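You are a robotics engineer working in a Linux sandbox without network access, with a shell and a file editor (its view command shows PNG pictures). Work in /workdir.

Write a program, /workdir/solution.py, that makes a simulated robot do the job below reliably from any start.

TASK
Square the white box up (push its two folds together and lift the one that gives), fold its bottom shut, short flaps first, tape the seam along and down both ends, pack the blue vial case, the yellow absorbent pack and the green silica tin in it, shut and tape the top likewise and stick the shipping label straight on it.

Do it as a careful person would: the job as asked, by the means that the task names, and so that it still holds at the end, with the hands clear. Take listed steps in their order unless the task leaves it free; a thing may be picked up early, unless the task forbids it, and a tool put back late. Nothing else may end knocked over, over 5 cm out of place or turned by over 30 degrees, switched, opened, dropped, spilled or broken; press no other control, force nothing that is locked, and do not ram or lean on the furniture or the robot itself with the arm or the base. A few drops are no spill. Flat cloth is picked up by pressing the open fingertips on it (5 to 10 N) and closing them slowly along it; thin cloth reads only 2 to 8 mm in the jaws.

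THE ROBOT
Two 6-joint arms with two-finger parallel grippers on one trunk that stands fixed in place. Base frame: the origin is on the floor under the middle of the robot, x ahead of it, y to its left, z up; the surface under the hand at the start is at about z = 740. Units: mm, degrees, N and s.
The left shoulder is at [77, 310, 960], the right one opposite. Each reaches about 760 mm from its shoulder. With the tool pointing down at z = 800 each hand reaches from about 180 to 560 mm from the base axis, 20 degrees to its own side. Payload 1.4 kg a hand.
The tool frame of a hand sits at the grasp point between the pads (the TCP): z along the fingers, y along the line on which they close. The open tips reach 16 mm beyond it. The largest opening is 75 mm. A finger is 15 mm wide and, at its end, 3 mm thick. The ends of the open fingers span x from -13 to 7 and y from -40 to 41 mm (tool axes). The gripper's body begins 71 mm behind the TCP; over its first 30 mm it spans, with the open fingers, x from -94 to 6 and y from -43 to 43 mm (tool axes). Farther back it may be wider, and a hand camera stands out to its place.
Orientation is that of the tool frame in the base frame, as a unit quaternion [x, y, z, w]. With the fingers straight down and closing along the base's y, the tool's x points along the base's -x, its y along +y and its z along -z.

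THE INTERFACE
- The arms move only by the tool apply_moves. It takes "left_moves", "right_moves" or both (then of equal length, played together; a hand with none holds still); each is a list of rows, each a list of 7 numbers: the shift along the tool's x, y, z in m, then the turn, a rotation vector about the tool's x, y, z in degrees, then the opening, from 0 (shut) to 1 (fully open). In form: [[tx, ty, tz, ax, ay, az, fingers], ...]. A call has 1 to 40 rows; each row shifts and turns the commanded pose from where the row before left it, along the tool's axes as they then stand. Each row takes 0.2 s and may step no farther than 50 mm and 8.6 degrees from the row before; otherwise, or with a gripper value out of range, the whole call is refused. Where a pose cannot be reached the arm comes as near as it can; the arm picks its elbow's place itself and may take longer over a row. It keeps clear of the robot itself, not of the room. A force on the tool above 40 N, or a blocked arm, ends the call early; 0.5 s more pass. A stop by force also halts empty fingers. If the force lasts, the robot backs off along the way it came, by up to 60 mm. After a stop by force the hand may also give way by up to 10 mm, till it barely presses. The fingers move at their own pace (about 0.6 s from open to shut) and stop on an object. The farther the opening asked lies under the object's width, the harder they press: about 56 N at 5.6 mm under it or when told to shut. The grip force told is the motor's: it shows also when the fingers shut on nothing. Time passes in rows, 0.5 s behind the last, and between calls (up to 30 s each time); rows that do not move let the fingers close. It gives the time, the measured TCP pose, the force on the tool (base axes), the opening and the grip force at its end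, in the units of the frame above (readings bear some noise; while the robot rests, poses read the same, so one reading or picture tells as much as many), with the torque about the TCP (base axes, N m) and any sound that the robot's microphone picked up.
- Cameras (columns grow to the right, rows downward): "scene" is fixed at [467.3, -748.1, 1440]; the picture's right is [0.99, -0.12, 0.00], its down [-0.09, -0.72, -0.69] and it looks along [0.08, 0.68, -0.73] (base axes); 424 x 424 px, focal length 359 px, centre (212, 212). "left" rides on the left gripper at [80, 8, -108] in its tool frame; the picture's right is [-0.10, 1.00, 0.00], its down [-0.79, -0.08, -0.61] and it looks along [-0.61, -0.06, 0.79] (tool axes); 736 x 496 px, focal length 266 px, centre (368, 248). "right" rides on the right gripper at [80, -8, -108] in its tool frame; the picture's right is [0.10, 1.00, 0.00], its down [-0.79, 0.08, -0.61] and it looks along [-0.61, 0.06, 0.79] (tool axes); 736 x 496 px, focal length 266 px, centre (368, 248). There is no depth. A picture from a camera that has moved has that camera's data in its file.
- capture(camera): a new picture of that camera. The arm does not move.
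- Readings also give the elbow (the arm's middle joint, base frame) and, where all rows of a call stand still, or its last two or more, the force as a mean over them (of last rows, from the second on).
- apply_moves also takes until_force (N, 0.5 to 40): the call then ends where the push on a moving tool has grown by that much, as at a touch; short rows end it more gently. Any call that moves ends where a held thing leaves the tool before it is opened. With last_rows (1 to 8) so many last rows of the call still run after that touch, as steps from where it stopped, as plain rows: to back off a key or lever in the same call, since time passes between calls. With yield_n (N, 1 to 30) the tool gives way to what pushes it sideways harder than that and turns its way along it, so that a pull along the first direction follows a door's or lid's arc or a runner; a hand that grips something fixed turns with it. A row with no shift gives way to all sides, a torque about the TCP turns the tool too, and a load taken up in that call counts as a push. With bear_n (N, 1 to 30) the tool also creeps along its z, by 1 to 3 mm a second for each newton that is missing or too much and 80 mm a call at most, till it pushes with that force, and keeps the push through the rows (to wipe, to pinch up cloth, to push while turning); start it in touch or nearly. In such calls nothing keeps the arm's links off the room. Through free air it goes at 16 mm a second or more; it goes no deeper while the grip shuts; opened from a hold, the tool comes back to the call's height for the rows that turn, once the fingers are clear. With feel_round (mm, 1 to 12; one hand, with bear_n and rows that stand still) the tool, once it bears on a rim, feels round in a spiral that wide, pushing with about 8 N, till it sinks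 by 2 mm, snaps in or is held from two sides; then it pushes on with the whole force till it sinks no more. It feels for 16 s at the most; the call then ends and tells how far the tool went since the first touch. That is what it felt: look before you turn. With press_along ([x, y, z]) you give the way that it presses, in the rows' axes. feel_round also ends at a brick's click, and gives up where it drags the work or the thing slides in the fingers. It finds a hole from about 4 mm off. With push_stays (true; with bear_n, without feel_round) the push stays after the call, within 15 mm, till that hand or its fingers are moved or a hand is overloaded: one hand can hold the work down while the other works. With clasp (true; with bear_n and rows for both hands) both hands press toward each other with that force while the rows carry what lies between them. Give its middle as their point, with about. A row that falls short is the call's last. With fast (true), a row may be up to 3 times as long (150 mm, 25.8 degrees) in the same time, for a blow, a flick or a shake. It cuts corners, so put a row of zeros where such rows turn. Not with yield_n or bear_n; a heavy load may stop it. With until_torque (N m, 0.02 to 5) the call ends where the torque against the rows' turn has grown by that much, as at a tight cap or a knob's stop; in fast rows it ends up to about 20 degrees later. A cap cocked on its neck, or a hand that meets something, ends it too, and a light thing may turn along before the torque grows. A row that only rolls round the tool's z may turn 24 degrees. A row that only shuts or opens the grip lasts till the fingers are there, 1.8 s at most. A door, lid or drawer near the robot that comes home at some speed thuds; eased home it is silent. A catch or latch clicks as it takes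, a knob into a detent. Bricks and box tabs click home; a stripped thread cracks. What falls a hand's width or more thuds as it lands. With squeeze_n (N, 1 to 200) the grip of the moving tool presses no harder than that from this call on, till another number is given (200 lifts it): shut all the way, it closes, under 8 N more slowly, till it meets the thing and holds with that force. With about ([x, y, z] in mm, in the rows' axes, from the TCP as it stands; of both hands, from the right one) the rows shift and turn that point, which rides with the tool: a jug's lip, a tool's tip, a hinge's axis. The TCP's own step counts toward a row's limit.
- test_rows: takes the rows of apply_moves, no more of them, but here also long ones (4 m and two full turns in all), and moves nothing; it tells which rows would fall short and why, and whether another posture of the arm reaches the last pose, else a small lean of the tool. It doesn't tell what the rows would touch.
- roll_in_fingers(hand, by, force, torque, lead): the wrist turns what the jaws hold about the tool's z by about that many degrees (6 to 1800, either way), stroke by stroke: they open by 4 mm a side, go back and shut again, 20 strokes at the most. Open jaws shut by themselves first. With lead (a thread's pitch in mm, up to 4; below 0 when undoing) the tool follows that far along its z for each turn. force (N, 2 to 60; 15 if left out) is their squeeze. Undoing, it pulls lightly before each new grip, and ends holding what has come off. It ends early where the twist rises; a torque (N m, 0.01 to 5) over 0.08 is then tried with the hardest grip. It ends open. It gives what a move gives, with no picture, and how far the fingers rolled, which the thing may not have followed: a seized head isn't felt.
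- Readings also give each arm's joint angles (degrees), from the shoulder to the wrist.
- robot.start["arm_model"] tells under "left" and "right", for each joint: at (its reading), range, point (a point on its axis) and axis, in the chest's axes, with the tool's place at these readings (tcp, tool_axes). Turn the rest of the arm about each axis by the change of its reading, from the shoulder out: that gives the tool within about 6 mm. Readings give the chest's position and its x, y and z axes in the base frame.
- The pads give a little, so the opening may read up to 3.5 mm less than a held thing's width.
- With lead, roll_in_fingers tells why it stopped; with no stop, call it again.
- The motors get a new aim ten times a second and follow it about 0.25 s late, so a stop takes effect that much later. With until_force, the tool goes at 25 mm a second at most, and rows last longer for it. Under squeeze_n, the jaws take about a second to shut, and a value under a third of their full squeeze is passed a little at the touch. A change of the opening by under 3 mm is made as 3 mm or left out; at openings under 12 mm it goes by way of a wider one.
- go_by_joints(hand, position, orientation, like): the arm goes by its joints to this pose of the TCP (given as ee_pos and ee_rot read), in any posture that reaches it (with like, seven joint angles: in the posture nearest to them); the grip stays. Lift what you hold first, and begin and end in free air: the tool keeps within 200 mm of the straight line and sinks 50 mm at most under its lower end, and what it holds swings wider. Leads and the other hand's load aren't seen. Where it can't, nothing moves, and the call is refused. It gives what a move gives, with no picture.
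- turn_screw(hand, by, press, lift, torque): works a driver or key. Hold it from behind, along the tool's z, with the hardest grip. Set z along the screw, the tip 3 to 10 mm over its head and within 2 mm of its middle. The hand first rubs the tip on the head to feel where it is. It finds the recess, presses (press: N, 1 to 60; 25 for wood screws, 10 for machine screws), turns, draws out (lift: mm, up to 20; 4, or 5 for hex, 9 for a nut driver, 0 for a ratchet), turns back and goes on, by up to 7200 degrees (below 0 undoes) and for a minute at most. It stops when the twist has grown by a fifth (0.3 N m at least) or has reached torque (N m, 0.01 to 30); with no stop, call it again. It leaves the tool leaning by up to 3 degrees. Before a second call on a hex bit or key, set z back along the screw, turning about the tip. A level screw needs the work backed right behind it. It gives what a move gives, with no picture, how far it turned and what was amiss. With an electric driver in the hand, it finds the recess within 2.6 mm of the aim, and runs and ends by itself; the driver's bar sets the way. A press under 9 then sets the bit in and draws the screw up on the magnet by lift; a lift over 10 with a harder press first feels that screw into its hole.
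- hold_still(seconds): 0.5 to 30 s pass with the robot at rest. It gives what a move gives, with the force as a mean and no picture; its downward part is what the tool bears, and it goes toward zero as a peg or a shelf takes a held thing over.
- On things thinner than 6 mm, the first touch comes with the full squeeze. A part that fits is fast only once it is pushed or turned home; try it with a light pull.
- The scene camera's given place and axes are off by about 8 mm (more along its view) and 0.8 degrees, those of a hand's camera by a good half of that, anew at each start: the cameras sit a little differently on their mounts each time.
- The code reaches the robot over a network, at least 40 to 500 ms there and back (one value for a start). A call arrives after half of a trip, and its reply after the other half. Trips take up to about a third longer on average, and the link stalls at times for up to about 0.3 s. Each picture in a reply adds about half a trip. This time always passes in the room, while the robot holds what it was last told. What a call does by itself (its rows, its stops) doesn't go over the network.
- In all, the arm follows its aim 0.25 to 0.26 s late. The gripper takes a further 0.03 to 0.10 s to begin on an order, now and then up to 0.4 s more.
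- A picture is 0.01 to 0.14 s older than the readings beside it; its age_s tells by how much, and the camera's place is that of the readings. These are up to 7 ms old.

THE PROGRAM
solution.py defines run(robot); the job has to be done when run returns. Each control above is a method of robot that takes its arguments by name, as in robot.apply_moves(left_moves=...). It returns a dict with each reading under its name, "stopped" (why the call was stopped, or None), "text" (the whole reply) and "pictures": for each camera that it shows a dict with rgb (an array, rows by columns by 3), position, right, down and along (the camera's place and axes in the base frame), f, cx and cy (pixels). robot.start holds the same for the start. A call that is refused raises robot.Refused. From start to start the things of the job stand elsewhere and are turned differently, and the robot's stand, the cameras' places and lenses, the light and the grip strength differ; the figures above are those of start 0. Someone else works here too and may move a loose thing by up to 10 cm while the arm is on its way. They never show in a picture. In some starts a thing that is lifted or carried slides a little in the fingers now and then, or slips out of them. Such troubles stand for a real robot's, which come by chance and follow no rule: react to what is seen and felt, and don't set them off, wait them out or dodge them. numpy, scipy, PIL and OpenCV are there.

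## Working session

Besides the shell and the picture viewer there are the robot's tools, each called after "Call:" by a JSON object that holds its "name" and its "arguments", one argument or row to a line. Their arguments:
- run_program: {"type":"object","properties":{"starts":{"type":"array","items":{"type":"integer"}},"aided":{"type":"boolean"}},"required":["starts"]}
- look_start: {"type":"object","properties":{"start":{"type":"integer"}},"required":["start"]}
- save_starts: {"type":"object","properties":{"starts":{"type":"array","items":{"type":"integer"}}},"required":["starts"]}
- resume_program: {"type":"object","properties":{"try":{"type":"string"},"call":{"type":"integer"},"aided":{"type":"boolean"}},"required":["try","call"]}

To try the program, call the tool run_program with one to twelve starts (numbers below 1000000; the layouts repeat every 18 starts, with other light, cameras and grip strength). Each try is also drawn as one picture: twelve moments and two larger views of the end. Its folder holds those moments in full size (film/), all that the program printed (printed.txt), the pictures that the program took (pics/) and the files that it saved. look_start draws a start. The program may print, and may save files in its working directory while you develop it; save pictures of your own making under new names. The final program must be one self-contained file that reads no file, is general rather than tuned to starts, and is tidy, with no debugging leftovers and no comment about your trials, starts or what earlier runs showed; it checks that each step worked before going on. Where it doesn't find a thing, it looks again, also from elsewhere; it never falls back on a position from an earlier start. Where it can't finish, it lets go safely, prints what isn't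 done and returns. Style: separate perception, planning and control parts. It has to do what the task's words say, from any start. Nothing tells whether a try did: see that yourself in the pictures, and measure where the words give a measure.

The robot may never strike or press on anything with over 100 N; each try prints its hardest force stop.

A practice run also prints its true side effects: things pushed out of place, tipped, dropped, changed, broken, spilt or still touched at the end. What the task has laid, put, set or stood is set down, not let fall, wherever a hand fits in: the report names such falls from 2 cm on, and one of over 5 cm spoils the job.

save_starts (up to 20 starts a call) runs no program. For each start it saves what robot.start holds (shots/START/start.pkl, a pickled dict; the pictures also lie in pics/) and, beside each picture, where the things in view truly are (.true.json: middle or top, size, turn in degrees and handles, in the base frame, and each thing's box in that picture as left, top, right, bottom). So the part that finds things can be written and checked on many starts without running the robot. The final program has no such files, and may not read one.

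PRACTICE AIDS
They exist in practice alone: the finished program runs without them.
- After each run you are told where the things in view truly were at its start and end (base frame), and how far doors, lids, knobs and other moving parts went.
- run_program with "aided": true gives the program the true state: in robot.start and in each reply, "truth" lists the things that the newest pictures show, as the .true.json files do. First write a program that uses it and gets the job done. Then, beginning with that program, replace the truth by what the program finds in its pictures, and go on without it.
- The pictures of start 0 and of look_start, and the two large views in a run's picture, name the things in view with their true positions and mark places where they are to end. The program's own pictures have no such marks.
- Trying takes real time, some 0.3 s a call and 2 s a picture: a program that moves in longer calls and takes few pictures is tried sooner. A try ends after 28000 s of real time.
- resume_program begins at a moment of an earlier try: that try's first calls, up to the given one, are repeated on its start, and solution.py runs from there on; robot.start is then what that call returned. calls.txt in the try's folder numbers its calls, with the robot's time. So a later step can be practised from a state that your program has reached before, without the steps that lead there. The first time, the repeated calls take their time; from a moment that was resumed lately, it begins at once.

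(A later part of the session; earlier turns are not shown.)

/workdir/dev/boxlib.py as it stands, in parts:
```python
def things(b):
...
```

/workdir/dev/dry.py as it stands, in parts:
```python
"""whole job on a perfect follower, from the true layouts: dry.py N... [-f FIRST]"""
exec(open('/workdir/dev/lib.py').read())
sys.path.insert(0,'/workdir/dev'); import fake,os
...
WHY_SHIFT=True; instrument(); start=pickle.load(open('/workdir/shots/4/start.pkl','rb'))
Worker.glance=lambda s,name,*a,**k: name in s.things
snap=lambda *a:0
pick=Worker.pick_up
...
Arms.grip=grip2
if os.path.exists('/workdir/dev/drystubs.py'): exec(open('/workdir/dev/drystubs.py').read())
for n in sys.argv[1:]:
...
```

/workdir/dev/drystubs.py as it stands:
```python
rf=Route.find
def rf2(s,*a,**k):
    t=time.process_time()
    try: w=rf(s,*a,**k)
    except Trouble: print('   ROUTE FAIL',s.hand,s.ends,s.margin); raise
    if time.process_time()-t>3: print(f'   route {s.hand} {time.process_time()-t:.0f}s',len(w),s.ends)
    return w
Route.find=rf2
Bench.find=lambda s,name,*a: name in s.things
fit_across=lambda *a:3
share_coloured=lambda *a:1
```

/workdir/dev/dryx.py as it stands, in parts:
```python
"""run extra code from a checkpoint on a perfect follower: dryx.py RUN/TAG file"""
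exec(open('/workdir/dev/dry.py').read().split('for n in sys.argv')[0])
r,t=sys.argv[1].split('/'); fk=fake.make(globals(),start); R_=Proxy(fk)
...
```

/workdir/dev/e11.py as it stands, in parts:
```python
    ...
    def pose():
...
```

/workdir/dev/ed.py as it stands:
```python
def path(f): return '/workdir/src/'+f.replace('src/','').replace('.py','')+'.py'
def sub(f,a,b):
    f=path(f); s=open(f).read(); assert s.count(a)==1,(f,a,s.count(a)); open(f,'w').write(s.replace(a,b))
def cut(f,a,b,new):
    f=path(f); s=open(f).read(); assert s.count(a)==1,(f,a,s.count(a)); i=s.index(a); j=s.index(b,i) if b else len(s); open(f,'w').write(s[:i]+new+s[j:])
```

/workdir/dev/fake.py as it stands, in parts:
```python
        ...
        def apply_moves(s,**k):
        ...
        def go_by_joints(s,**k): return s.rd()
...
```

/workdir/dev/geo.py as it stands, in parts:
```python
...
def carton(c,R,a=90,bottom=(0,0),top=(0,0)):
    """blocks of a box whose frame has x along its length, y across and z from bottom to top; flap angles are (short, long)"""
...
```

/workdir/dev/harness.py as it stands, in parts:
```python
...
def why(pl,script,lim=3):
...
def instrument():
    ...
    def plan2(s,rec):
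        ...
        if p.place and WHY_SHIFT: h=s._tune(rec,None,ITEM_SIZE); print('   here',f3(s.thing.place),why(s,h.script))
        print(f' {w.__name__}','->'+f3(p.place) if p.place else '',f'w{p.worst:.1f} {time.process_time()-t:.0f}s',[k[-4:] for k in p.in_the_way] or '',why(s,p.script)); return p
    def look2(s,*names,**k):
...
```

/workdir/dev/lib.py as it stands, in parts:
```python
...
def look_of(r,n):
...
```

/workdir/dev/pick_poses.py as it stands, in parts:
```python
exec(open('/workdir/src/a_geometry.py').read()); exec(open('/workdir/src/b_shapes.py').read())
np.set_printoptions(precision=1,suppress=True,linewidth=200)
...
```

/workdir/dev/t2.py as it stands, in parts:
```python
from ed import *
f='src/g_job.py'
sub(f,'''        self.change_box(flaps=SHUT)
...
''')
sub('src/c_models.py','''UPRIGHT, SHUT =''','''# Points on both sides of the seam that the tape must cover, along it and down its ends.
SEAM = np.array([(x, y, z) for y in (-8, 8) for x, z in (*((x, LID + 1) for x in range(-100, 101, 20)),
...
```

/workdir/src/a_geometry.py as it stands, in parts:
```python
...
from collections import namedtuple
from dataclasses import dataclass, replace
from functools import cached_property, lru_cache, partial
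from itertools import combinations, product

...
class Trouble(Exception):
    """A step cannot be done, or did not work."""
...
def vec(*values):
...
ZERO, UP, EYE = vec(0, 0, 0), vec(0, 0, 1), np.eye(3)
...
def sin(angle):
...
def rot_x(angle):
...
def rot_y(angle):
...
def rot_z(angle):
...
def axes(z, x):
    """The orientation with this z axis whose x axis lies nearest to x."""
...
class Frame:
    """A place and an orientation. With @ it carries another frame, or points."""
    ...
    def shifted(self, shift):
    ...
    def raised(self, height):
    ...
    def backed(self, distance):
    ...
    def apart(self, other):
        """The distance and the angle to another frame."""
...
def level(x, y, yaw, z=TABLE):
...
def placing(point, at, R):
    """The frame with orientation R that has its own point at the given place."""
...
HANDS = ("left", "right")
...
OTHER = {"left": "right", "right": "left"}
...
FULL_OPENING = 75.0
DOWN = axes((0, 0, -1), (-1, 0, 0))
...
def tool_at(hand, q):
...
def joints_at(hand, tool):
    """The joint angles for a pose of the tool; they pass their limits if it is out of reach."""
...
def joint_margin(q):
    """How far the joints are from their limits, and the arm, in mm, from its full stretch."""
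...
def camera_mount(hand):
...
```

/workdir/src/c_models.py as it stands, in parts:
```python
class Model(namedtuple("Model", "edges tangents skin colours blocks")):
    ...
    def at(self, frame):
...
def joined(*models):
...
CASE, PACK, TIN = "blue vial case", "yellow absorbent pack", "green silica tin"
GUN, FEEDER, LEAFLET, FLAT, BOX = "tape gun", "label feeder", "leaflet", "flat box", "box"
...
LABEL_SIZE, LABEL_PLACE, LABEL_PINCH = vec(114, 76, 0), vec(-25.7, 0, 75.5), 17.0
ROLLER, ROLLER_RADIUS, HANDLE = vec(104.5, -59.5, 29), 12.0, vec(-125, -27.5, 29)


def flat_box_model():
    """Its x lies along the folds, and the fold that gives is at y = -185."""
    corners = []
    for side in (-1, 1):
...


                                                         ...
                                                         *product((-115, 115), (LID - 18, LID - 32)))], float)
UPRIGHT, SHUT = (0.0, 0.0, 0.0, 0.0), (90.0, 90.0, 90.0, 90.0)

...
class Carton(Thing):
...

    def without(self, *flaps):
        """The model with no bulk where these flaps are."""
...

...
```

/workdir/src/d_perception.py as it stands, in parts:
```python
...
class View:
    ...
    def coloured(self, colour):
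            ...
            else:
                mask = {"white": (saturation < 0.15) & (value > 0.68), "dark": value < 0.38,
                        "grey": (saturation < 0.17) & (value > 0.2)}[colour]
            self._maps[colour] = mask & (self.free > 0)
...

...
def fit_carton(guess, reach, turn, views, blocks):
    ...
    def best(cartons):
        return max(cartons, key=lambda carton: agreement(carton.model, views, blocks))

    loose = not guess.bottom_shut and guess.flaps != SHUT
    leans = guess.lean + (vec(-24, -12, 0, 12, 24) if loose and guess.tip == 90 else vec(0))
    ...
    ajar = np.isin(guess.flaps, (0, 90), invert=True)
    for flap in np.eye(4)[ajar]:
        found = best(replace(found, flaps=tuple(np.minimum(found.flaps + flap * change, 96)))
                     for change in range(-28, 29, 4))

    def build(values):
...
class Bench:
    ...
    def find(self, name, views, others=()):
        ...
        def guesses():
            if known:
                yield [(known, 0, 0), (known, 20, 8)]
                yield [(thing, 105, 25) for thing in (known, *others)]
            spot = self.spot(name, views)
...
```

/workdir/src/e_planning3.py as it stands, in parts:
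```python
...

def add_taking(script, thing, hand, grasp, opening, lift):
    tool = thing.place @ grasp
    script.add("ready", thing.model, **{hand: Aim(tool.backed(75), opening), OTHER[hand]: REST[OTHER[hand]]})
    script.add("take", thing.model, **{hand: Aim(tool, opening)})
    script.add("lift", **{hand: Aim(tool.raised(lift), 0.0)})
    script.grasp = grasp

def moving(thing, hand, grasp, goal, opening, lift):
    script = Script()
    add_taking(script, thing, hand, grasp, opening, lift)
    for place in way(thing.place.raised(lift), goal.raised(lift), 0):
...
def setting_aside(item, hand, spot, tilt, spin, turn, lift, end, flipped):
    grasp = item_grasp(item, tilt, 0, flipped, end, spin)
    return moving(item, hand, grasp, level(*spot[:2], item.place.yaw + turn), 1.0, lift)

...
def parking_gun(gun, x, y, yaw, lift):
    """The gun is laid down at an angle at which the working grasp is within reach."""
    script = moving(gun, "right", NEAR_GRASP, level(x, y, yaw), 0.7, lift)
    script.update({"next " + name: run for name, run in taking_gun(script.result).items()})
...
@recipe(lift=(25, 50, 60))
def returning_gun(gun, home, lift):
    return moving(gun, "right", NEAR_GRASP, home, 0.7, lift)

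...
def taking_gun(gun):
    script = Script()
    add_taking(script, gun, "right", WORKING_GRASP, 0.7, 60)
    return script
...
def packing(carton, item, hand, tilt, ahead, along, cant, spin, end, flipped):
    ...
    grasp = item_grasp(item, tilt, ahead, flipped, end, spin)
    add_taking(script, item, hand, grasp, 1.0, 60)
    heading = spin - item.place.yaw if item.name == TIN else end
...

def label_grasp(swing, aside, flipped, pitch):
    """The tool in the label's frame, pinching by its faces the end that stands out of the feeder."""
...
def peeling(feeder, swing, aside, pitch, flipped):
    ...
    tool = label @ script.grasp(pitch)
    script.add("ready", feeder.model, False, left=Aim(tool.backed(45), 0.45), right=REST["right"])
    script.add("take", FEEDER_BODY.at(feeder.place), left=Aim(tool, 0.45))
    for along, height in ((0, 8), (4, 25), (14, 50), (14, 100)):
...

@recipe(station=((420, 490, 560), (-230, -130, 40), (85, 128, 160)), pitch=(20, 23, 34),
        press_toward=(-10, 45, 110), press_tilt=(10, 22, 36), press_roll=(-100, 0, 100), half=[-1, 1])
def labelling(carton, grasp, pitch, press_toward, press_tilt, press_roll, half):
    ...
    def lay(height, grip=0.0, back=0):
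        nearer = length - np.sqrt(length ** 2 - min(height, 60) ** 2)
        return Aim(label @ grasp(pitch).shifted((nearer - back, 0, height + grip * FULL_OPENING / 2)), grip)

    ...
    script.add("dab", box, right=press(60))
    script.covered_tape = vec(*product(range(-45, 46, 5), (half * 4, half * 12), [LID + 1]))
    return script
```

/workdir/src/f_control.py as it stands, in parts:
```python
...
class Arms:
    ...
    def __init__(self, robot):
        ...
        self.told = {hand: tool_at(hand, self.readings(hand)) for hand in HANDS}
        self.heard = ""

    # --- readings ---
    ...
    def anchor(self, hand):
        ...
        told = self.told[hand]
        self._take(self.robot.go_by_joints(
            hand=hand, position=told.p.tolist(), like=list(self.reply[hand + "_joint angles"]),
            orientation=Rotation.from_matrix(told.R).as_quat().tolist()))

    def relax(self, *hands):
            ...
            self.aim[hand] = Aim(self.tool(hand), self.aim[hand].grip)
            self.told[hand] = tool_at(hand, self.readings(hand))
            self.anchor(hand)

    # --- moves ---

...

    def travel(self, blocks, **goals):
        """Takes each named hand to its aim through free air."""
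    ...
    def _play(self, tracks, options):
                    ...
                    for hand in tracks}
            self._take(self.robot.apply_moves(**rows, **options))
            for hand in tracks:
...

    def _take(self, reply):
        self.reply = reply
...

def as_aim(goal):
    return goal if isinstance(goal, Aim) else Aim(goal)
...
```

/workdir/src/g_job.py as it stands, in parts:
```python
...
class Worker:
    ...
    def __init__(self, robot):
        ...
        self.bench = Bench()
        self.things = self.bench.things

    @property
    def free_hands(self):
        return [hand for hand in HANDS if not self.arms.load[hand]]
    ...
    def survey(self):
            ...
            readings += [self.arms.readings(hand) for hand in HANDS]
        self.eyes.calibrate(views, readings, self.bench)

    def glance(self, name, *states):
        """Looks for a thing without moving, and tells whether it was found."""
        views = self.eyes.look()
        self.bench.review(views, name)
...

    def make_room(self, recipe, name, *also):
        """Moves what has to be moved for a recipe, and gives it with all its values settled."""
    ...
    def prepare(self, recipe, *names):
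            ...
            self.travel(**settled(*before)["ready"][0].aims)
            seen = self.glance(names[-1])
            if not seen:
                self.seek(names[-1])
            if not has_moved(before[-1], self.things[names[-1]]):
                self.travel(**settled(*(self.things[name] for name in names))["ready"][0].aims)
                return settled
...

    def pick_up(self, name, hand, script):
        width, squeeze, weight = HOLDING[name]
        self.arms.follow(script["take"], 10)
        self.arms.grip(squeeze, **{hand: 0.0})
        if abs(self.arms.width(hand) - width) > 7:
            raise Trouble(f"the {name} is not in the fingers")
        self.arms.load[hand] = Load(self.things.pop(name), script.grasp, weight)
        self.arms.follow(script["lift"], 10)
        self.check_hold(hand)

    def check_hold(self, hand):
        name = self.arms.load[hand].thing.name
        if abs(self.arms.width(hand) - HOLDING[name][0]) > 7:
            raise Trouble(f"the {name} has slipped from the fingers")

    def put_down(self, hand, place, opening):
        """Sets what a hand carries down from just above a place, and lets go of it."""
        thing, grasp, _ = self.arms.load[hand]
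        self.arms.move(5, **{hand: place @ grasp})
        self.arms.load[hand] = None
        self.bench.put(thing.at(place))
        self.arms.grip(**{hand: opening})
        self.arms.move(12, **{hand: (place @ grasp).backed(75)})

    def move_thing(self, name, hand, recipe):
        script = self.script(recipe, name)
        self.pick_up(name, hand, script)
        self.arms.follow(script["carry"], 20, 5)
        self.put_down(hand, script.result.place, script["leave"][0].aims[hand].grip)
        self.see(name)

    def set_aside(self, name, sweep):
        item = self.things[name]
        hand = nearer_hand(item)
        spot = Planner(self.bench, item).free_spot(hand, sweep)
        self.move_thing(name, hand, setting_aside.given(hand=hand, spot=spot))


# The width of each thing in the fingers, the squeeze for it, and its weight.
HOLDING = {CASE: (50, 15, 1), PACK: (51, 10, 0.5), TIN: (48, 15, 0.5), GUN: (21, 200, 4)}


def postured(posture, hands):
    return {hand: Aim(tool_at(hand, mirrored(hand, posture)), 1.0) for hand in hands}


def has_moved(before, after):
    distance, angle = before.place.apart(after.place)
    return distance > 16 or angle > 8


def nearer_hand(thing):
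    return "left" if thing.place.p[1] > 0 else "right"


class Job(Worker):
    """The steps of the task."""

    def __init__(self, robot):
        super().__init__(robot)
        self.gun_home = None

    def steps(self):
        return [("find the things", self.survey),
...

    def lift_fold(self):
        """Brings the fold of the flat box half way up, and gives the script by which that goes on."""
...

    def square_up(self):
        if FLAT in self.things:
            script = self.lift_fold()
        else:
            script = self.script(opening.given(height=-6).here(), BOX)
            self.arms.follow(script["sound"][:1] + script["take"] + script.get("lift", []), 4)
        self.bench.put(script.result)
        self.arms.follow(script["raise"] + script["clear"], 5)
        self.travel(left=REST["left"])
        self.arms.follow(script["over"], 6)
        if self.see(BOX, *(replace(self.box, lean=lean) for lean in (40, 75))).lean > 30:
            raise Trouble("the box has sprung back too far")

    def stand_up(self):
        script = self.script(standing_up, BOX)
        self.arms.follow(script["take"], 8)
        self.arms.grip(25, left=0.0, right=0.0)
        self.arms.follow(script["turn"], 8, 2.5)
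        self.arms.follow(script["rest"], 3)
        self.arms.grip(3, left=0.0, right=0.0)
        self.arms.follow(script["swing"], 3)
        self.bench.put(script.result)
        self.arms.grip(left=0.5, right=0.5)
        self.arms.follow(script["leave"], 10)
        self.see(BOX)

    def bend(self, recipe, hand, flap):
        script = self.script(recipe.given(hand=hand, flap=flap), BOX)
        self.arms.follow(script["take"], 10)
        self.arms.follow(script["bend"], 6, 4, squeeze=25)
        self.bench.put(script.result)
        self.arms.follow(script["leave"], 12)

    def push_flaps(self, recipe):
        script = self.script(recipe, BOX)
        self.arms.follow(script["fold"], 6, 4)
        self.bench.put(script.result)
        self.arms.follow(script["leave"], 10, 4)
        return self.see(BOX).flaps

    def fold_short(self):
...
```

```bash
cd /workdir && export OMP_NUM_THREADS=1; cat > dev/t.py <<'E'
from ed import *
# control
sub('f_control.py','''        self.heard = ""
''','')
cut('f_control.py','    def _take(self, reply):','def as_aim','''    def _call(self, control, **arguments):
        try:
            self.reply = control(**arguments)
        except self.robot.Refused as refusal:
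            raise Trouble(f"the robot refused a move: {refusal}") from refusal


''')
sub('f_control.py','''        self._take(self.robot.go_by_joints(
            hand=hand, position=told.p.tolist(), like=list(self.reply[hand + "_joint angles"]),
            orientation=Rotation.from_matrix(told.R).as_quat().tolist()))
''','''        self._call(self.robot.go_by_joints, hand=hand, position=told.p.tolist(),
                   orientation=Rotation.from_matrix(told.R).as_quat().tolist(),
                   like=list(self.reply[hand + "_joint angles"]))
''')
sub('f_control.py','self._take(self.robot.apply_moves(**rows, **options))','self._call(self.robot.apply_moves, **rows, **options)')
sub('f_control.py','''            self.told[hand] = tool_at(hand, self.readings(hand))
            self.anchor(hand)
''','''            self.told[hand] = tool_at(hand, self.readings(hand))
            with suppress(Trouble):
                self.anchor(hand)
''')
sub('f_control.py','''    def travel(self, blocks''','''    def withdraw(self, hand):
        """Lets go of whatever is in the fingers, and draws the hand back as far as its joints allow."""
        self.grip(**{hand: min(self.width(hand) + 14, FULL_OPENING) / FULL_OPENING})
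        tool = self.aim[hand].tool
        for away in (tool.backed(80), tool.backed(40).raised(40), tool.raised(50), tool.backed(30)):
            if joint_margin(joints_at(hand, away)) > 3:
                self.move(8, **{hand: away})
                return

    def travel(self, blocks''')
sub('a_geometry.py','from dataclasses','from contextlib import suppress\nfrom dataclasses')
# perception
sub('d_perception.py','''    for flap in np.eye(4)[ajar]:
        found = best(replace(found, flaps=tuple(np.minimum(found.flaps + flap * change, 96)))
                     for change in range(-28, 29, 4))
''','''    for flap in np.flatnonzero(ajar):
        found = best(found.folded(angle, flap) for angle in range(-11, 96, 4))
''')
sub('d_perception.py','''        return max(cartons, key=lambda carton: agreement(carton.model, views, blocks))
''','''        return max(cartons, key=lambda carton: agreement(carton.model, views, blocks)
                   - 0.15 * np.abs(np.subtract(carton.flaps, guess.flaps)).sum())
''')
sub('d_perception.py','''                yield [(known, 0, 0), (known, 20, 8)]
''','''                yield [(known, 0, 0), *((thing, 20, 8) for thing in (known, *others))]
''')
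# planning
sub('e_planning3.py','''def add_taking(script, thing, hand, grasp, opening, lift):
    tool = thing.place @ grasp
    script.add("ready", thing.model, **{hand: Aim(tool.backed(75), opening), OTHER[hand]: REST[OTHER[hand]]})
    script.add("take", thing.model, **{hand: Aim(tool, opening)})
''','''def add_taking(script, thing, hand, grasp, opening, lift, *beside):
    tool, near = thing.place @ grasp, joined(thing.model, *beside)
    script.add("ready", near, **{hand: Aim(tool.backed(75), opening), OTHER[hand]: REST[OTHER[hand]]})
    script.add("take", near, **{hand: Aim(tool, opening)})
''')
sub('e_planning3.py','add_taking(script, item, hand, grasp, 1.0, 60)','add_taking(script, item, hand, grasp, 1.0, 60, carton.solid)')
sub('e_planning3.py','''def label_grasp(''','''@recipe(yaw=(-90, -30, 30), tilt=(-25, -5, 5), height=(265, 280, 320))
def peering(carton, yaw, tilt, height):
    """The left hand's camera looks down into the open box."""
    script, R = Script(), leaning(yaw, tilt, yaw)
    tool = placing(camera_mount("left").p, carton.frame @ (UP * height), R)
    script.add("ready", carton.solid, False, left=Aim(tool, 1.0), right=REST["right"])
    return script


def label_grasp(''')
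# job
cut('g_job.py','    def set_aside(self','# The width of each','''    def set_aside(self, name, sweep):
        item = self.things[name]
        hand = nearer_hand(item)
        spot = Planner(self.bench, item).free_spot(hand, sweep)
        self.move_thing(name, hand, setting_aside.given(hand=hand, spot=spot))

    def put_back(self, hand):
        """Sets what a hand carries down where it was taken from."""
        thing, grasp, _ = self.arms.load[hand]
        self.travel(**{**REST, hand: (thing.place @ grasp).raised(60)})
        self.check_hold(hand)
        self.put_down(hand, thing.place)

    def let_go(self):
        """Frees both hands after a mishap and takes them to rest. Gives the names of the things that were lost."""
        lost = []
        for hand, load in self.arms.load.items():
            if load and not self.holds(hand):
                lost.append(load.thing.name)
                self.arms.load[hand] = None
        self.arms.relax(*HANDS)
        for hand in self.free_hands:
            with suppress(Trouble):
                self.arms.withdraw(hand)
        for hand in HANDS:
            if self.arms.load[hand] and self.arms.load[hand].thing.name != LABEL:
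                self.put_back(hand)
        self.travel(**REST)
        return lost


''')
cut('g_job.py','    def pick_up(self','    def set_aside','''    def pick_up(self, name, hand, script):
        self.arms.follow(script["take"], 10)
        self.arms.grip(HOLDING[name].squeeze, **{hand: 0.0})
        if abs(self.arms.width(hand) - HOLDING[name].width) > 7:
            raise Trouble(f"the {name} is not in the fingers")
        self.arms.load[hand] = Load(self.things.pop(name), script.grasp, HOLDING[name].weight)
        self.arms.follow(script["lift"], 10)
        self.check_hold(hand)

    def holds(self, hand):
        return abs(self.arms.width(hand) - HOLDING[self.arms.load[hand].thing.name].width) < 7

    def check_hold(self, hand):
        if not self.holds(hand):
            raise Trouble(f"the {self.arms.load[hand].thing.name} has slipped from the fingers")

    def put_down(self, hand, place):
        """Sets what a hand carries down from just above a place, and lets go of it."""
        thing, grasp, _ = self.arms.load[hand]
        self.arms.move(5, **{hand: place @ grasp})
        self.arms.load[hand] = None
        self.bench.put(thing.at(place))
        self.arms.grip(**{hand: HOLDING[thing.name].opening})
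        self.arms.move(12, **{hand: (place @ grasp).backed(75)})

    def move_thing(self, name, hand, recipe):
        script = self.script(recipe, name)
        self.pick_up(name, hand, script)
        self.arms.follow(script["carry"], 20, 5)
        self.put_down(hand, script.result.place)
        self.see(name)

''')
cut('g_job.py','# The width of each','def postured','')
sub('c_models.py','''

def flat_box_model''','''
# How each thing is held: its width in the fingers, how far they open for it, the squeeze, and its weight.
Holding = namedtuple("Holding", "width opening squeeze weight")
HOLDING = {CASE: Holding(50, 1.0, 15, 1), PACK: Holding(51, 1.0, 10, 0.5), TIN: Holding(48, 1.0, 15, 0.5),
           GUN: Holding(21, 0.7, 200, 4), LABEL: Holding(0, 0.45, 200, 0)}


def flat_box_model''')
s=open('/workdir/src/e_planning3.py').read()
for a,b in (('def add_taking(script, thing, hand, grasp, opening, lift, *beside):\n    tool, near = thing.place @ grasp, joined(thing.model, *beside)','def add_taking(script, thing, hand, grasp, lift, *beside):\n    tool, near, opening = thing.place @ grasp, joined(thing.model, *beside), HOLDING[thing.name].opening'),
 ('def moving(thing, hand, grasp, goal, opening, lift):\n    script = Script()\n    add_taking(script, thing, hand, grasp, opening, lift)','def moving(thing, hand, grasp, goal, lift):\n    script, opening = Script(), HOLDING[thing.name].opening\n    add_taking(script, thing, hand, grasp, lift)'),
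 ('+ turn), 1.0, lift)','+ turn), lift)'),('level(x, y, yaw), 0.7, lift)','level(x, y, yaw), lift)'),('home, 0.7, lift)','home, lift)'),('WORKING_GRASP, 0.7, 60)','WORKING_GRASP, 60)'),('grasp, 1.0, 60, carton','grasp, 60, carton'),
 ('Aim(tool.backed(45), 0.45)','Aim(tool.backed(45), HOLDING[LABEL].opening)'),('Aim(tool, 0.45)','Aim(tool, HOLDING[LABEL].opening)')):
    assert s.count(a)==1,a; s=s.replace(a,b)
open('/workdir/src/e_planning3.py','w').write(s)
sub('g_job.py','''        self.eyes.calibrate(views, readings, self.bench)
''','''        self.eyes.calibrate(views, readings, self.bench)
        for name in (FLAT, *LOOSE):
            if name not in self.things:
                self.seek(name)
''')
sub('g_job.py','''        self.gun_home = None

''','''        self.gun_home = self.label_grasp = None

''')
sub('g_job.py','''    @property
    def box(self):''','''    def persist(self, step):
        """Does a step. After a mishap it frees the hands, looks again, and goes on from what it finds."""
        for attempt in range(ATTEMPTS):
            try:
                if attempt:
                    self.recover()
                return step()
            except Trouble as trouble:
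                print(f"Attempt {attempt + 1} failed: {trouble}.")
        raise Trouble(f"{ATTEMPTS} attempts failed")

    def recover(self):
        self.let_go()
        if FLAT in self.things and not self.glance(FLAT):
            with suppress(Trouble):
                self.seek(FLAT)
        ...

    @property
    def box(self):''')
E
echo
```

```text
(no output)
```

```bash
cd /workdir && export OMP_NUM_THREADS=1; python - <<'E'
s=open('dev/t.py').read(); i=s.index("sub('g_job.py','''        self.eyes.calibrate(views"); open('dev/t.py','w').write(s[:i])
E
PYTHONPATH=dev python dev/t.py && cat > dev/t.py <<'E'
from ed import *
sub('g_job.py','''        self.eyes.calibrate(views, readings, self.bench)
''','''        self.eyes.calibrate(views, readings, self.bench)
        for name in (FLAT, *LOOSE):
            if name not in self.things:
                self.see(name)
''')
sub('g_job.py','''        self.things = self.bench.things
''','''        self.things = self.bench.things
        self.homes = {}
''')
sub('g_job.py','''        self.arms.load[hand] = Load(self.things.pop(name), script.grasp, HOLDING[name].weight)
''','''        self.homes.setdefault(name, self.things[name].place)
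        self.arms.load[hand] = Load(self.things.pop(name), script.grasp, HOLDING[name].weight)
''')
cut('g_job.py','    def glance(self','    def make_room','''    def lookouts(self):
        """Gives the views from where the hands are, and then those from one place after another."""
        yield self.eyes.look()
        for posture in LOOKOUTS:
            self.travel(**postured(posture, self.free_hands))
            yield self.eyes.look()

    def glance(self, name, views, *states):
        """Looks for a thing in some views, and tells whether it was found."""
        self.bench.review(views, name)
        return self.bench.find(name, views, states)

    def seek(self, name, *states):
        return any(self.glance(name, views, *states) for views in accumulate(self.lookouts()))

    def see(self, name, *states):
        if not self.seek(name, *states):
            raise Trouble(f"the {name} is not to be seen")
        return self.things[name]

    def shown_as(self, colour, points):
        """The share of some points that are seen to have a colour."""
        for views in self.lookouts():
            share = share_coloured(points, colour, views, self.bench.blocks())
            if share is not None:
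                return share
        raise Trouble("the work is not to be seen")

''')
sub('a_geometry.py','import combinations','import accumulate, combinations')
sub('g_job.py','''            seen = self.glance(names[-1])
            if not seen:
                self.seek(names[-1])
            if not has_moved(before[-1], self.things[names[-1]]):
''','''            if not has_moved(before[-1], self.see(names[-1])):
''')
cut('g_job.py','    def let_go(self):','def postured','''    def let_go(self):
        """Frees both hands after a mishap and takes them to rest."""
        self.arms.relax(*HANDS)
        for hand in HANDS:
            if self.arms.load[hand] and not self.holds(hand):
                self.arms.load[hand] = None
        for hand in self.free_hands:
            with suppress(Trouble):
                self.arms.withdraw(hand)
        for hand in HANDS:
            if self.arms.load[hand] and self.arms.load[hand].thing.name != LABEL:
                self.put_back(hand)
        self.travel(**REST)


''')
cut('g_job.py','class Job(Worker):','    def lift_fold','''ATTEMPTS = 5


class Job(Worker):
    """The steps of the task. Each can be taken up again from the state in which a mishap has left it."""

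    def __init__(self, robot):
        super().__init__(robot)
        self.packed = set()

    def steps(self):
        return [("find the things", self.survey),
                ("square the box up", self.square_up),
                ("stand the box on end", self.stand_up),
                ("fold the bottom's short flaps in", self.fold_short),
                ("shut and tape the bottom", self.shut_and_tape),
                ("turn the box over", self.turn_over),
                *((f"pack the {name}", partial(self.pack, name)) for name in STOWAGE),
                ("fold the top's short flaps in", self.fold_short),
                ("shut and tape the top", self.shut_and_tape),
                ("put the tape gun back", self.return_gun),
                ("stick the label on", self.stick_label)]

    def persist(self, step):
        for attempt in range(ATTEMPTS):
            try:
                if attempt and self.things:
                    self.recover()
                return step()
            except Trouble as trouble:
                print(f"A try failed, as {trouble}.")
        raise Trouble(f"{ATTEMPTS} tries in a row failed")

    def recover(self):
        """Frees the hands and finds out how the box stands and where things that were lost now are."""
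        self.let_go()
        if FLAT in self.things and not self.seek(FLAT):
            self.bench.put(Carton(BOX, self.things.pop(FLAT).place @ lying(30), tip=90.0, lean=60.0))
        if BOX in self.things:
            self.see(BOX, *self.box.upsets)
        if GUN not in self.things:
            self.see(GUN)
        for name in set(ITEM_SIZE) - set(self.things) - self.packed:
            if self.seek(name) and BOX in self.things and self.box.surrounds(self.things[name]):
                del self.things[name]

    @property
    def box(self):
        return self.things[BOX]

    def change_box(self, **changes):
        self.bench.put(replace(self.box, **changes))

    def tip_of(self, hand):
        return self.arms.tool(hand) @ self.arms.aim[hand].at

''')
cut('g_job.py','    def square_up(self):',None,'''    def square_up(self):
        if FLAT in self.things:
            script = self.lift_fold()
        elif self.box.lean > 30:
            script = self.script(opening.given(height=-6).here(), BOX)
            self.arms.follow(script["sound"][:1] + script["take"] + script.get("lift", []), 4)
        else:
            return
        self.bench.put(script.result)
        self.arms.follow(script["raise"] + script["clear"], 5)
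        self.travel(left=REST["left"])
        self.arms.follow(script["over"], 6)
        if self.see(BOX, *self.box.upsets[2:]).lean > 30:
            raise Trouble("the box has sprung back too far")

    def stand_up(self):
        self.square_up()
        if self.box.tip == 0:
            return
        script = self.script(standing_up, BOX)
        self.arms.follow(script["take"], 8)
        self.arms.grip(25, left=0.0, right=0.0)
        self.arms.follow(script["turn"], 8, 2.5)
        self.arms.follow(script["rest"], 3)
        self.arms.grip(3, left=0.0, right=0.0)
        self.arms.follow(script["swing"], 3)
        before = self.box
        self.bench.put(script.result)
        self.arms.grip(left=0.5, right=0.5)
        self.arms.follow(script["leave"], 10)
        if self.see(BOX, before).tip != 0:
            raise Trouble("the box has not stood up")

    def lay_down(self):
        script, before = self.script(laying_down, BOX), self.box
        self.arms.follow(script["take"], 4)
        self.arms.follow(script["turn"], 6)
        self.bench.put(script.result)
        self.arms.follow(script["leave"], 4)
        if self.see(BOX, before).tip != 90:
            raise Trouble("the box has not lain down")

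    def turn_over(self):
        if not self.box.bottom_shut:
            self.change_box(tip=180.0, lean=0.0, flaps=UPRIGHT, bottom_shut=True)
        if self.box.tip == 180:
            self.lay_down()
        self.stand_up()

    def bend(self, recipe, hand, flap):
        script = self.script(recipe.given(hand=hand, flap=flap), BOX)
        self.bench.put(script.result)
        self.arms.follow(script["take"], 10)
        self.arms.follow(script["bend"], 6, 4, squeeze=25)
        self.arms.follow(script["leave"], 12)

    def push_flaps(self, recipe):
        script = self.script(recipe, BOX)
        self.bench.put(script.result)
        self.arms.follow(script["fold"], 6, 4)
        self.arms.follow(script["leave"], 10, 4)
        return self.see(BOX).flaps

    def fold_short(self):
        self.make_room(folding_short, BOX)
        for hand, flap in zip(HANDS, SHORT_FLAPS):
            if self.box.flaps[flap] < 10:
                self.bend(bending_short, hand, flap)
        if min(self.push_flaps(folding_short)[:2]) < 70:
            raise Trouble("a short flap has sprung back too far")
        self.bench.put(self.box.folded(90, *SHORT_FLAPS))

    def fold_long(self):
        for flap in LONG_FLAPS:
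            if self.box.flaps[flap] < 20:
                self.bend(bending_long, "left", flap)
        if min(self.push_flaps(folding_long)[2:]) < 36:
            raise Trouble("a long flap has sprung back too far")

    def shut_and_tape(self):
        if GUN not in self.homes:
            self.move_thing(GUN, "right", parking_gun)
        self.make_room(taping.given(grasp=WORKING_GRASP), BOX, GUN)
        if min(self.box.flaps[2:]) < 36:
            self.fold_long()
            self.make_room(taping.given(grasp=WORKING_GRASP), BOX, GUN)
        self.take_gun()
        self.tape()
        self.put_back("right")
        self.see(GUN)
        if self.shown_as("orange", self.see(BOX).frame @ SEAM) < 0.85:
            self.bench.put(self.box.folded(65, *LONG_FLAPS))
            raise Trouble("the tape does not cover the seam")

    def take_gun(self):
        try:
            script = self.script(taking_gun, GUN)
        except NoRoom:
            self.move_thing(GUN, "right", parking_gun)
            script = self.script(taking_gun, GUN)
        self.pick_up(GUN, "right", script)

    def check_box(self, views):
        before = self.box
        if not self.bench.find(BOX, views) or has_moved(before, self.box):
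            raise Trouble("the box has been moved")

    def tape(self):
        gun, grasp, _ = self.arms.load["right"]
        recipe = taping.given(**Planner(self.bench, self.box, gun).plan(taping.given(grasp=grasp).here()).values)
        self.travel(**recipe(self.box, gun, grasp=grasp)["ready"][0].aims)
        self.check_hold("right")
        view = self.eyes.look("left", hiding=["left"])
        self.check_box(view + self.eyes.look("scene"))
        held = self.arms.aim["right"].tool @ grasp.inverse
        off = fit_across(LOOSE_TAPE.at(held), held.R[:, 2], view, self.box.model.blocks)
        if off is None:
            raise Trouble("the tape gun is not where it should be in the fingers")
        for name, poses in recipe(self.box, gun, grasp=grasp.shifted(-off * UP)).items():
            self.arms.follow(poses, 8 if name in ("ready", "brace", "leave") else 4)
        self.change_box(flaps=SHUT)

    def return_gun(self):
        home = self.things[GUN].at(self.homes[GUN])
        if has_moved(home, self.things[GUN]):
            self.move_thing(GUN, "right", returning_gun.given(home=home.place))
        if has_moved(home, self.things[GUN], 30, 15):
            raise Trouble("the tape gun is not back in its place")

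    def carry_in(self, name):
        try:
            recipe = self.prepare(packing.given(hand=nearer_hand(self.things[name])), BOX, name)
        except NoRoom:
            self.set_aside(name, bulk(self.box.model))
            recipe = self.prepare(packing.given(hand=nearer_hand(self.things[name])), BOX, name)
        item, hand = self.things[name], recipe.values["hand"]
        script = recipe(self.box, item)
        self.pick_up(name, hand, script)
        self.travel(**{hand: script["above"][0].aims[hand]._replace(grip=0.0)})
        self.check_hold(hand)
        self.check_box(self.eyes.look())
        script = recipe(self.box, item)
        way_in = [pose.aims[hand]._replace(grip=0.0) for pose in script["above"] + script["lower"]]
        self.arms.move(10, **{hand: way_in[:-1]})
        self.arms.move(5, **{hand: way_in[-1]})
        self.arms.load[hand] = None
        self.arms.grip(**{hand: script["leave"][0].aims[hand].grip})
        self.arms.follow(script["leave"], 12)

    def pack(self, name):
        if name in self.things:
            self.carry_in(name)
        self.prepare(peering, BOX)
        if (share_coloured(self.box.frame @ INSIDE, MODELS[name].colours[0], self.eyes.look("left"), ()) or 0) < 0.02:
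            raise Trouble(f"the {name} is not to be seen in the box")
        self.packed.add(name)

    def peel_label(self):
        recipe = self.make_room(peeling, FEEDER)
        self.make_room(labelling.given(grasp=recipe(self.things[FEEDER]).grasp), BOX)
        script = self.script(peeling.like(recipe.values).given(flipped=recipe.values["flipped"]), FEEDER)
        feeder = self.things[FEEDER].place
        self.arms.follow(script["take"], 5)
        self.arms.grip(left=0.0)
        if self.arms.width("left") > 1.5:
            raise Trouble("the fingers have caught the feeder's edge")
        self.arms.follow(script["peel"], 5)
        if (share_coloured(feeder @ LABEL_BED, "pale", self.eyes.look("left"), ()) or 0) > 0.35:
            raise Trouble("the label has not come off the feeder")
        self.bench.put(Thing(BARE_FEEDER, self.things.pop(FEEDER).place))
        self.arms.load["left"] = Load(Thing(LABEL, feeder), script.grasp, 0)

    def lay_label(self):
        script = self.script(labelling.given(grasp=self.arms.load["left"].grasp).here(), BOX)
        self.arms.load["left"] = None
        self.arms.follow(script["lay"], 4)
        self.arms.follow(script["press"], 6)
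        self.arms.follow(script["let go"], 4)
        self.travel(**script["away"][0].aims)
        self.arms.follow(script["dab"], 14)
        self.travel(**REST)

    def stick_label(self):
        if FEEDER in self.things:
            self.peel_label()
        if self.arms.load["left"]:
            self.lay_label()
        box = self.see(BOX).frame
        if all(self.shown_as("orange", box @ (UNDER_LABEL * vec(1, half, 1))) > 0.15 for half in (-1, 1)):
            raise Trouble("the label is not where it should be on the box")


def run(robot):
    job = Job(robot)
    steps = job.steps()
    try:
        while steps:
            job.persist(steps[0][1])
            steps.pop(0)
    except Exception as failure:
        print(f"Giving up, as {failure}. Not done: " + "; ".join(what for what, _ in steps) + ".")
        for tidy in (job.let_go, job.return_gun) if job.homes.get(GUN) else (job.let_go,):
            with suppress(Exception):
                tidy()
    else:
        print("The box is packed, taped and labelled.")
''')
sub('g_job.py','''def has_moved(before, after):
    distance, angle = before.place.apart(after.place)
    return distance > 16 or angle > 8
''','''def has_moved(before, after, by=16, turned_by=8):
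    distance, angle = before.place.apart(after.place)
    return distance > by or angle > turned_by
''')
sub('c_models.py','''UPRIGHT, SHUT =''','''# Points inside the open box, and points on the tape that the label hides.
INSIDE = vec(*product(range(-100, 101, 5), range(-70, 71, 5), [0]))
UNDER_LABEL = vec(*product(range(-45, 46, 5), (4, 12), [LID + 1]))
UPRIGHT, SHUT =''')
sub('c_models.py','''ROLLER, ROLLER_RADIUS''','''LABEL_BED = vec(*product(range(-40, 21, 6), range(-28, 29, 7), [LABEL_PLACE[2]]))
ROLLER, ROLLER_RADIUS''')
sub('c_models.py','''    def without(self''','''    def surrounds(self, thing):
        return bool(np.all(np.abs(self.place.inverse @ thing.place.p)[:2] < (HALF_LENGTH, HALF_WIDTH)))

    @property
    def upsets(self):
        """The states in which a mishap may leave the box."""
        states = ((0, 0), (90, 0), *(((180, 0),) if self.bottom_shut else ((90, 40), (90, 75))))
        return [replace(self, tip=tip, lean=lean) for tip, lean in states if self.flaps == UPRIGHT]

    def without(self''')
sub('d_perception.py','''"dark": value < 0.38,
''','''"dark": value < 0.38, "pale": value > 0.58,
''')
cut('e_planning3.py','def label_grasp(','@recipe(station=((420, 490, 560)','''PINCHING_TIP = vec(-3, 0, 16)


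def pitched(grasp, pitch):
    """A grasp of the label, turned down about the fingertips."""
    return placing(PINCHING_TIP, grasp @ PINCHING_TIP, rot_y(pitch) @ grasp.R)


@recipe(swing=(-45, 0, 45), aside=(-15, 0, 15), pitch=(0, 14, 40), flipped=[False, True])
def peeling(feeder, swing, aside, pitch, flipped):
    """The left hand pinches by its faces the end of the label that stands out, and lifts it off the feeder."""
    script, label, opening = Script(), feeder.place @ Frame(LABEL_PLACE), HOLDING[LABEL].opening
    pinch = vec(LABEL_PINCH - LABEL_SIZE[0] / 2 - 8 * abs(sin(swing)), aside, 0)
    script.grasp = placing(PINCHING_TIP, pinch, rot_z(swing) @ axes(X, Y * (1 - 2 * flipped)))
    tool = label @ pitched(script.grasp, pitch)
    script.add("ready", feeder.model, False, left=Aim(tool.backed(45), opening), right=REST["right"])
    script.add("take", FEEDER_BODY.at(feeder.place), left=Aim(tool, opening))
    for along, height in ((0, 8), (4, 25), (14, 50), (14, 100)):
        script.add("peel", left=Aim(tool.shifted(label.R @ vec(along, 0, height)), 0.0))
    return script


''')
sub('e_planning3.py','label @ grasp(pitch).shifted','label @ pitched(grasp, pitch).shifted')
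sub('e_planning3.py','''    script.covered_tape = vec(*product(range(-45, 46, 5), (half * 4, half * 12), [LID + 1]))
''','')
E
PYTHONPATH=dev python dev/t.py
python - <<'E'
s=open('/workdir/dev/dry.py').read()
s=s.replace("Worker.glance=lambda s,name,*a,**k: name in s.things","Worker.glance=lambda s,name,*a,**k: name in s.things\nEyes.look=lambda s,*a,**k: []")
s=s.replace("HOLDING[name][0]","HOLDING[name].width")
open('/workdir/dev/dry.py','w').write(s)
s=open('/workdir/dev/drystubs.py').read()
s=s.replace("share_coloured=lambda *a:1","""share_coloured=lambda p,c,*a:0 if c=='pale' or len(p)==len(UNDER_LABEL) else 1
def lf(s):
    recipe=s.prepare(opening.given(height=UPPER_LAYER),FLAT); sc=recipe(s.things[FLAT]); s.arms.follow(sc['sound']+sc['take']+sc['lift'],4); s.things.pop(FLAT); return sc
Job.lift_fold=lf""")
open('/workdir/dev/drystubs.py','w').write(s)
E
(python dev/dry.py 4 8 > /tmp/d1.txt 2>&1 &  python dev/dry.py 13 14 > /tmp/d2.txt 2>&1; wait); grep -vE "^==|w[0-3]\.. [0-9]+s  $" /tmp/d1.txt /tmp/d2.txt -h | cut -c1-200
```

```text
START 4
   here (496,-94,1) feeder/3@rest16=5
   here (506,-72,82) xtures/1@ready0=15
 standing_up ->(536,-36,91) w3.5 9s  fing1@take2=4 fing2@take2=4
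 standing_up  w3.5 1s  fing1@take2=4 fing2@take2=4
 folding_short  w5.1 2s  arms@fold8=5
 folding_short  w5.1 2s  arms@fold8=5
   here (397,-25,92) marg1@finish24=101 marg2@leave31=59 arms@cut28=54 held@finish21=26 xtures/0@finish27=17
 taping ->(495,-141,131) w4.4 7s  marg2@brace15=3 arms@finish25=4 xtures/0@finish24=4
 taping  w4.1 4s  arms@finish25=4 xtures/0@finish24=4
 taping  w4.2 6s  arms@finish24=4 held@finish21=4 xtures/0@finish24=4
 taping  w4.1 3s  arms@finish25=4 xtures/0@finish24=4
   here (495,-141,131) marg1@leave12=16 marg2@ready0=133 xtures/1@take1=21
   here (449,-32,86) fing1@take2=6 fing2@take2=6 xtures/1@ready0=27
 packing  w4.5 3s  feeder/0@take1=4
 FAIL peering (411,-27,90) marg1@ready0=48
BROKE 4                                 ~~~~^^
  File "/workdir/src/g_job.py", line 415, in pack
    self.prepare(peering, BOX)
    ~~~~~~~~~~~~^^^^^^^^^^^^^^
  File "/workdir/src/g_job.py", line 89, in prepare
    settled = self.make_room(recipe, *names)
  File "/workdir/src/g_job.py", line 76, in make_room
    plan = Planner(self.bench, *(self.things[one] for one in (name, *also))).plan(recipe)
  File "<string>", line 76, in plan2
  File "/workdir/src/e_planning2.py", line 102, in plan
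    raise NoRoom(f"there is no room to work on the {self.thing.name}")
NoRoom: there is no room to work on the box

START 8
   here (437,-70,-21) body1@clear14=6 feeder/3@rest16=10
   here (510,-22,87) xtures/1@ready0=11
 folding_short  w4.7 1s  arms@fold8=5
 folding_short  w4.7 1s  arms@fold8=5
   here (395,-1,92) marg1@finish24=123 marg2@leave31=76 arms@leave29=54 held@finish21=25 xtures/0@finish27=13
 taping ->(495,-141,131) w4.4 6s  marg2@brace15=3 arms@finish25=4 xtures/0@finish24=4
 taping  w4.1 4s  arms@finish25=4 xtures/0@finish24=4
 taping  w4.2 7s  arms@finish24=4 held@finish21=4 xtures/0@finish24=4
 taping  w4.1 3s  arms@finish25=4 xtures/0@finish24=4
   here (495,-141,131) marg1@leave12=14 marg2@ready0=133 fing2@turn4=3 xtures/1@take1=21 feeder/0@leave10=18
 laying_down ->(485,37,95) w3.0 6s  xtures/0@then13=3
 laying_down  w3.0 0s  xtures/0@then13=3
   here (446,61,97) fing1@take2=8 fing2@take2=8 xtures/0@ready0=31
 FAIL peering (412,-12,91) marg1@ready0=43
BROKE 8                                 ~~~~^^
  File "/workdir/src/g_job.py", line 415, in pack
    self.prepare(peering, BOX)
    ~~~~~~~~~~~~^^^^^^^^^^^^^^
  File "/workdir/src/g_job.py", line 89, in prepare
    settled = self.make_room(recipe, *names)
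  File "/workdir/src/g_job.py", line 76, in make_room
    plan = Planner(self.bench, *(self.things[one] for one in (name, *also))).plan(recipe)
  File "<string>", line 76, in plan2
  File "/workdir/src/e_planning2.py", line 102, in plan
    raise NoRoom(f"there is no room to work on the {self.thing.name}")
NoRoom: there is no room to work on the box

START 13
   here (437,93,-1) marg1@then26=4 arms@over20=6 xtures/0@then26=4 feeder/3@rest16=8
   here (453,98,98) marg1@take1=9 fing1@take2=9 fing2@take2=9 xtures/0@ready0=28
 folding_short  w5.1 1s  arms@fold8=5
 folding_short  w5.1 1s  arms@fold8=5
   here (396,-13,92) marg1@finish24=111 marg2@leave31=67 arms@cut28=52 held@finish21=26 xtures/0@finish27=16
 taping ->(495,-141,131) w4.4 6s  marg2@brace15=3 arms@finish25=4 xtures/0@finish24=4
 taping  w4.1 9s  arms@finish25=4 xtures/0@finish24=4
 taping  w4.2 6s  arms@finish24=4 held@finish21=4 xtures/0@finish24=4
 taping  w4.1 3s  arms@finish25=4 xtures/0@finish24=4
   here (495,-141,131) marg1@leave12=16 marg2@ready0=133 xtures/1@take1=21
   here (465,-16,88) fing1@take2=5 fing2@take2=5 xtures/1@ready0=17
 FAIL peering (412,-12,91) marg1@ready0=43
BROKE 13                                 ~~~~^^
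  File "/workdir/src/g_job.py", line 415, in pack
    self.prepare(peering, BOX)
    ~~~~~~~~~~~~^^^^^^^^^^^^^^
  File "/workdir/src/g_job.py", line 89, in prepare
    settled = self.make_room(recipe, *names)
  File "/workdir/src/g_job.py", line 76, in make_room
    plan = Planner(self.bench, *(self.things[one] for one in (name, *also))).plan(recipe)
  File "<string>", line 76, in plan2
  File "/workdir/src/e_planning2.py", line 102, in plan
    raise NoRoom(f"there is no room to work on the {self.thing.name}")
NoRoom: there is no room to work on the box

START 14
   here (469,-111,7) body1@clear14=17 feeder/3@rest16=18
 opening ->(486,-186,9) w3.4 5s  marg2@then26=3
 opening  w3.4 0s  marg2@then26=3
   here (475,-110,99) fing1@take2=5 marg2@ready0=15 fing2@take2=5 xtures/0@ready0=18
 standing_up ->(535,-170,101) w4.5 22s [' tin'] fing1@take2=4 marg2@ready0=5 fing2@take2=4
   here (475,-110,99) fing1@take2=6 marg2@ready0=15 fing2@take2=6 xtures/0@ready0=18
 standing_up ->(535,-170,101) w4.0 15s  marg2@ready0=4 xtures/0@ready0=3
 standing_up  w4.0 10s  marg2@ready0=4 xtures/0@ready0=3
   here (393,-21,96) arms@fold8=6
 folding_short ->(430,-16,85) w3.6 1s  arms@fold8=4
 folding_short  w3.5 0s  arms@fold8=4
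 folding_short  w3.7 0s  arms@fold8=4
   here (430,-16,85) marg1@finish24=152 marg2@leave31=98 arms@cut28=38 held@finish21=31 xtures/0@finish24=27
 taping ->(495,-141,131) w4.4 7s  marg2@brace15=3 arms@finish25=4 xtures/0@finish24=4
 taping  w4.1 5s  arms@finish25=4 xtures/0@finish24=4
 taping  w4.2 7s  arms@finish24=4 held@finish21=4 xtures/0@finish24=4
 taping  w4.1 3s  arms@finish25=4 xtures/0@finish24=4
 FAIL laying_down (426,-35,86) marg2@leave12=10 feeder/0@leave10=10
BROKE 14 ^^^^
  File "/workdir/src/g_job.py", line 98, in script
    return self.prepare(recipe, name)(self.things[name])
           ~~~~~~~~~~~~^^^^^^^^^^^^^^
  File "/workdir/src/g_job.py", line 89, in prepare
    settled = self.make_room(recipe, *names)
  File "/workdir/src/g_job.py", line 76, in make_room
    plan = Planner(self.bench, *(self.things[one] for one in (name, *also))).plan(recipe)
  File "<string>", line 76, in plan2
  File "/workdir/src/e_planning2.py", line 102, in plan
    raise NoRoom(f"there is no room to work on the {self.thing.name}")
NoRoom: there is no room to work on the box
```

```bash
cd /workdir && export OMP_NUM_THREADS=1; cat > dev/t.py <<'E'
from ed import *
cut('e_planning3.py','@recipe(yaw=(-90, -30, 30)','PINCHING_TIP =','''@recipe(spin=(-60, 0, 40), nod=(-18, 0, 18), pan=(-24, 0, 24), height=(250, 275, 310), side=[0, 180])
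def peering(carton, spin, nod, pan, height, side):
    """The left hand's camera looks down into the open box."""
    script, R = Script(), rot_z(spin + side) @ rot_x(nod) @ rot_y(pan) @ DOWN
    tool = Frame(carton.frame @ (UP * height), R) @ camera_mount("left").inverse
    script.add("ready", carton.solid, False, left=Aim(tool, 1.0), right=REST["right"])
    return script


''')
E
PYTHONPATH=dev python dev/t.py; cat > dev/t.py <<'E'
exec(open('/workdir/dev/lib.py').read())
o=look_of('086','524'); b=o['bench']
for n in ITEM_SIZE: b.things.pop(n,None)
for f in ((412,-12,91),(360,100,60),(480,-170,125),(480,150,90),(380,-150,70)):
    b.put(Carton(BOX,level(*f),bottom_shut=True)); pl=Planner(b,b.things[BOX]); p=pl._plan_at(peering,None); v=p.values
    print(f,f'{p.worst:.1f}',{k:round(float(x)) for k,x in v.items()},why(pl,p.script),joints_at('left',p.script['ready'][0].aims['left'].tool))
E
python dev/t.py
```

```text
(412, -12, 91) 0.0 {'spin': -17, 'nod': 1, 'pan': -1, 'height': 275, 'side': 0}  [ -25.2   35.8   81.9   55.3   36.5 -106. ]
(360, 100, 60) 0.1 {'spin': -4, 'nod': 0, 'pan': 0, 'height': 275, 'side': 0}  [ -12.2   12.1  116.7   44.9   37.2 -106.1]
(480, -170, 125) 17.9 {'spin': -7, 'nod': 6, 'pan': -9, 'height': 257, 'side': 0} marg1@ready0=18 body1@ready0=3 fing1@ready0=7 [ -37.4   75.9   10.2   69.9   23.1 -127.5]
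(480, 150, 90) 0.0 {'spin': 0, 'nod': 0, 'pan': 0, 'height': 275, 'side': 0}  [ -2.2  34.6  84.1  59.4  37.8 -98.5]
(380, -150, 70) 0.9 {'spin': -31, 'nod': 1, 'pan': -3, 'height': 275, 'side': 0}  [ -40.7   59.7   39.3   71.7   35.4 -107.1]
```

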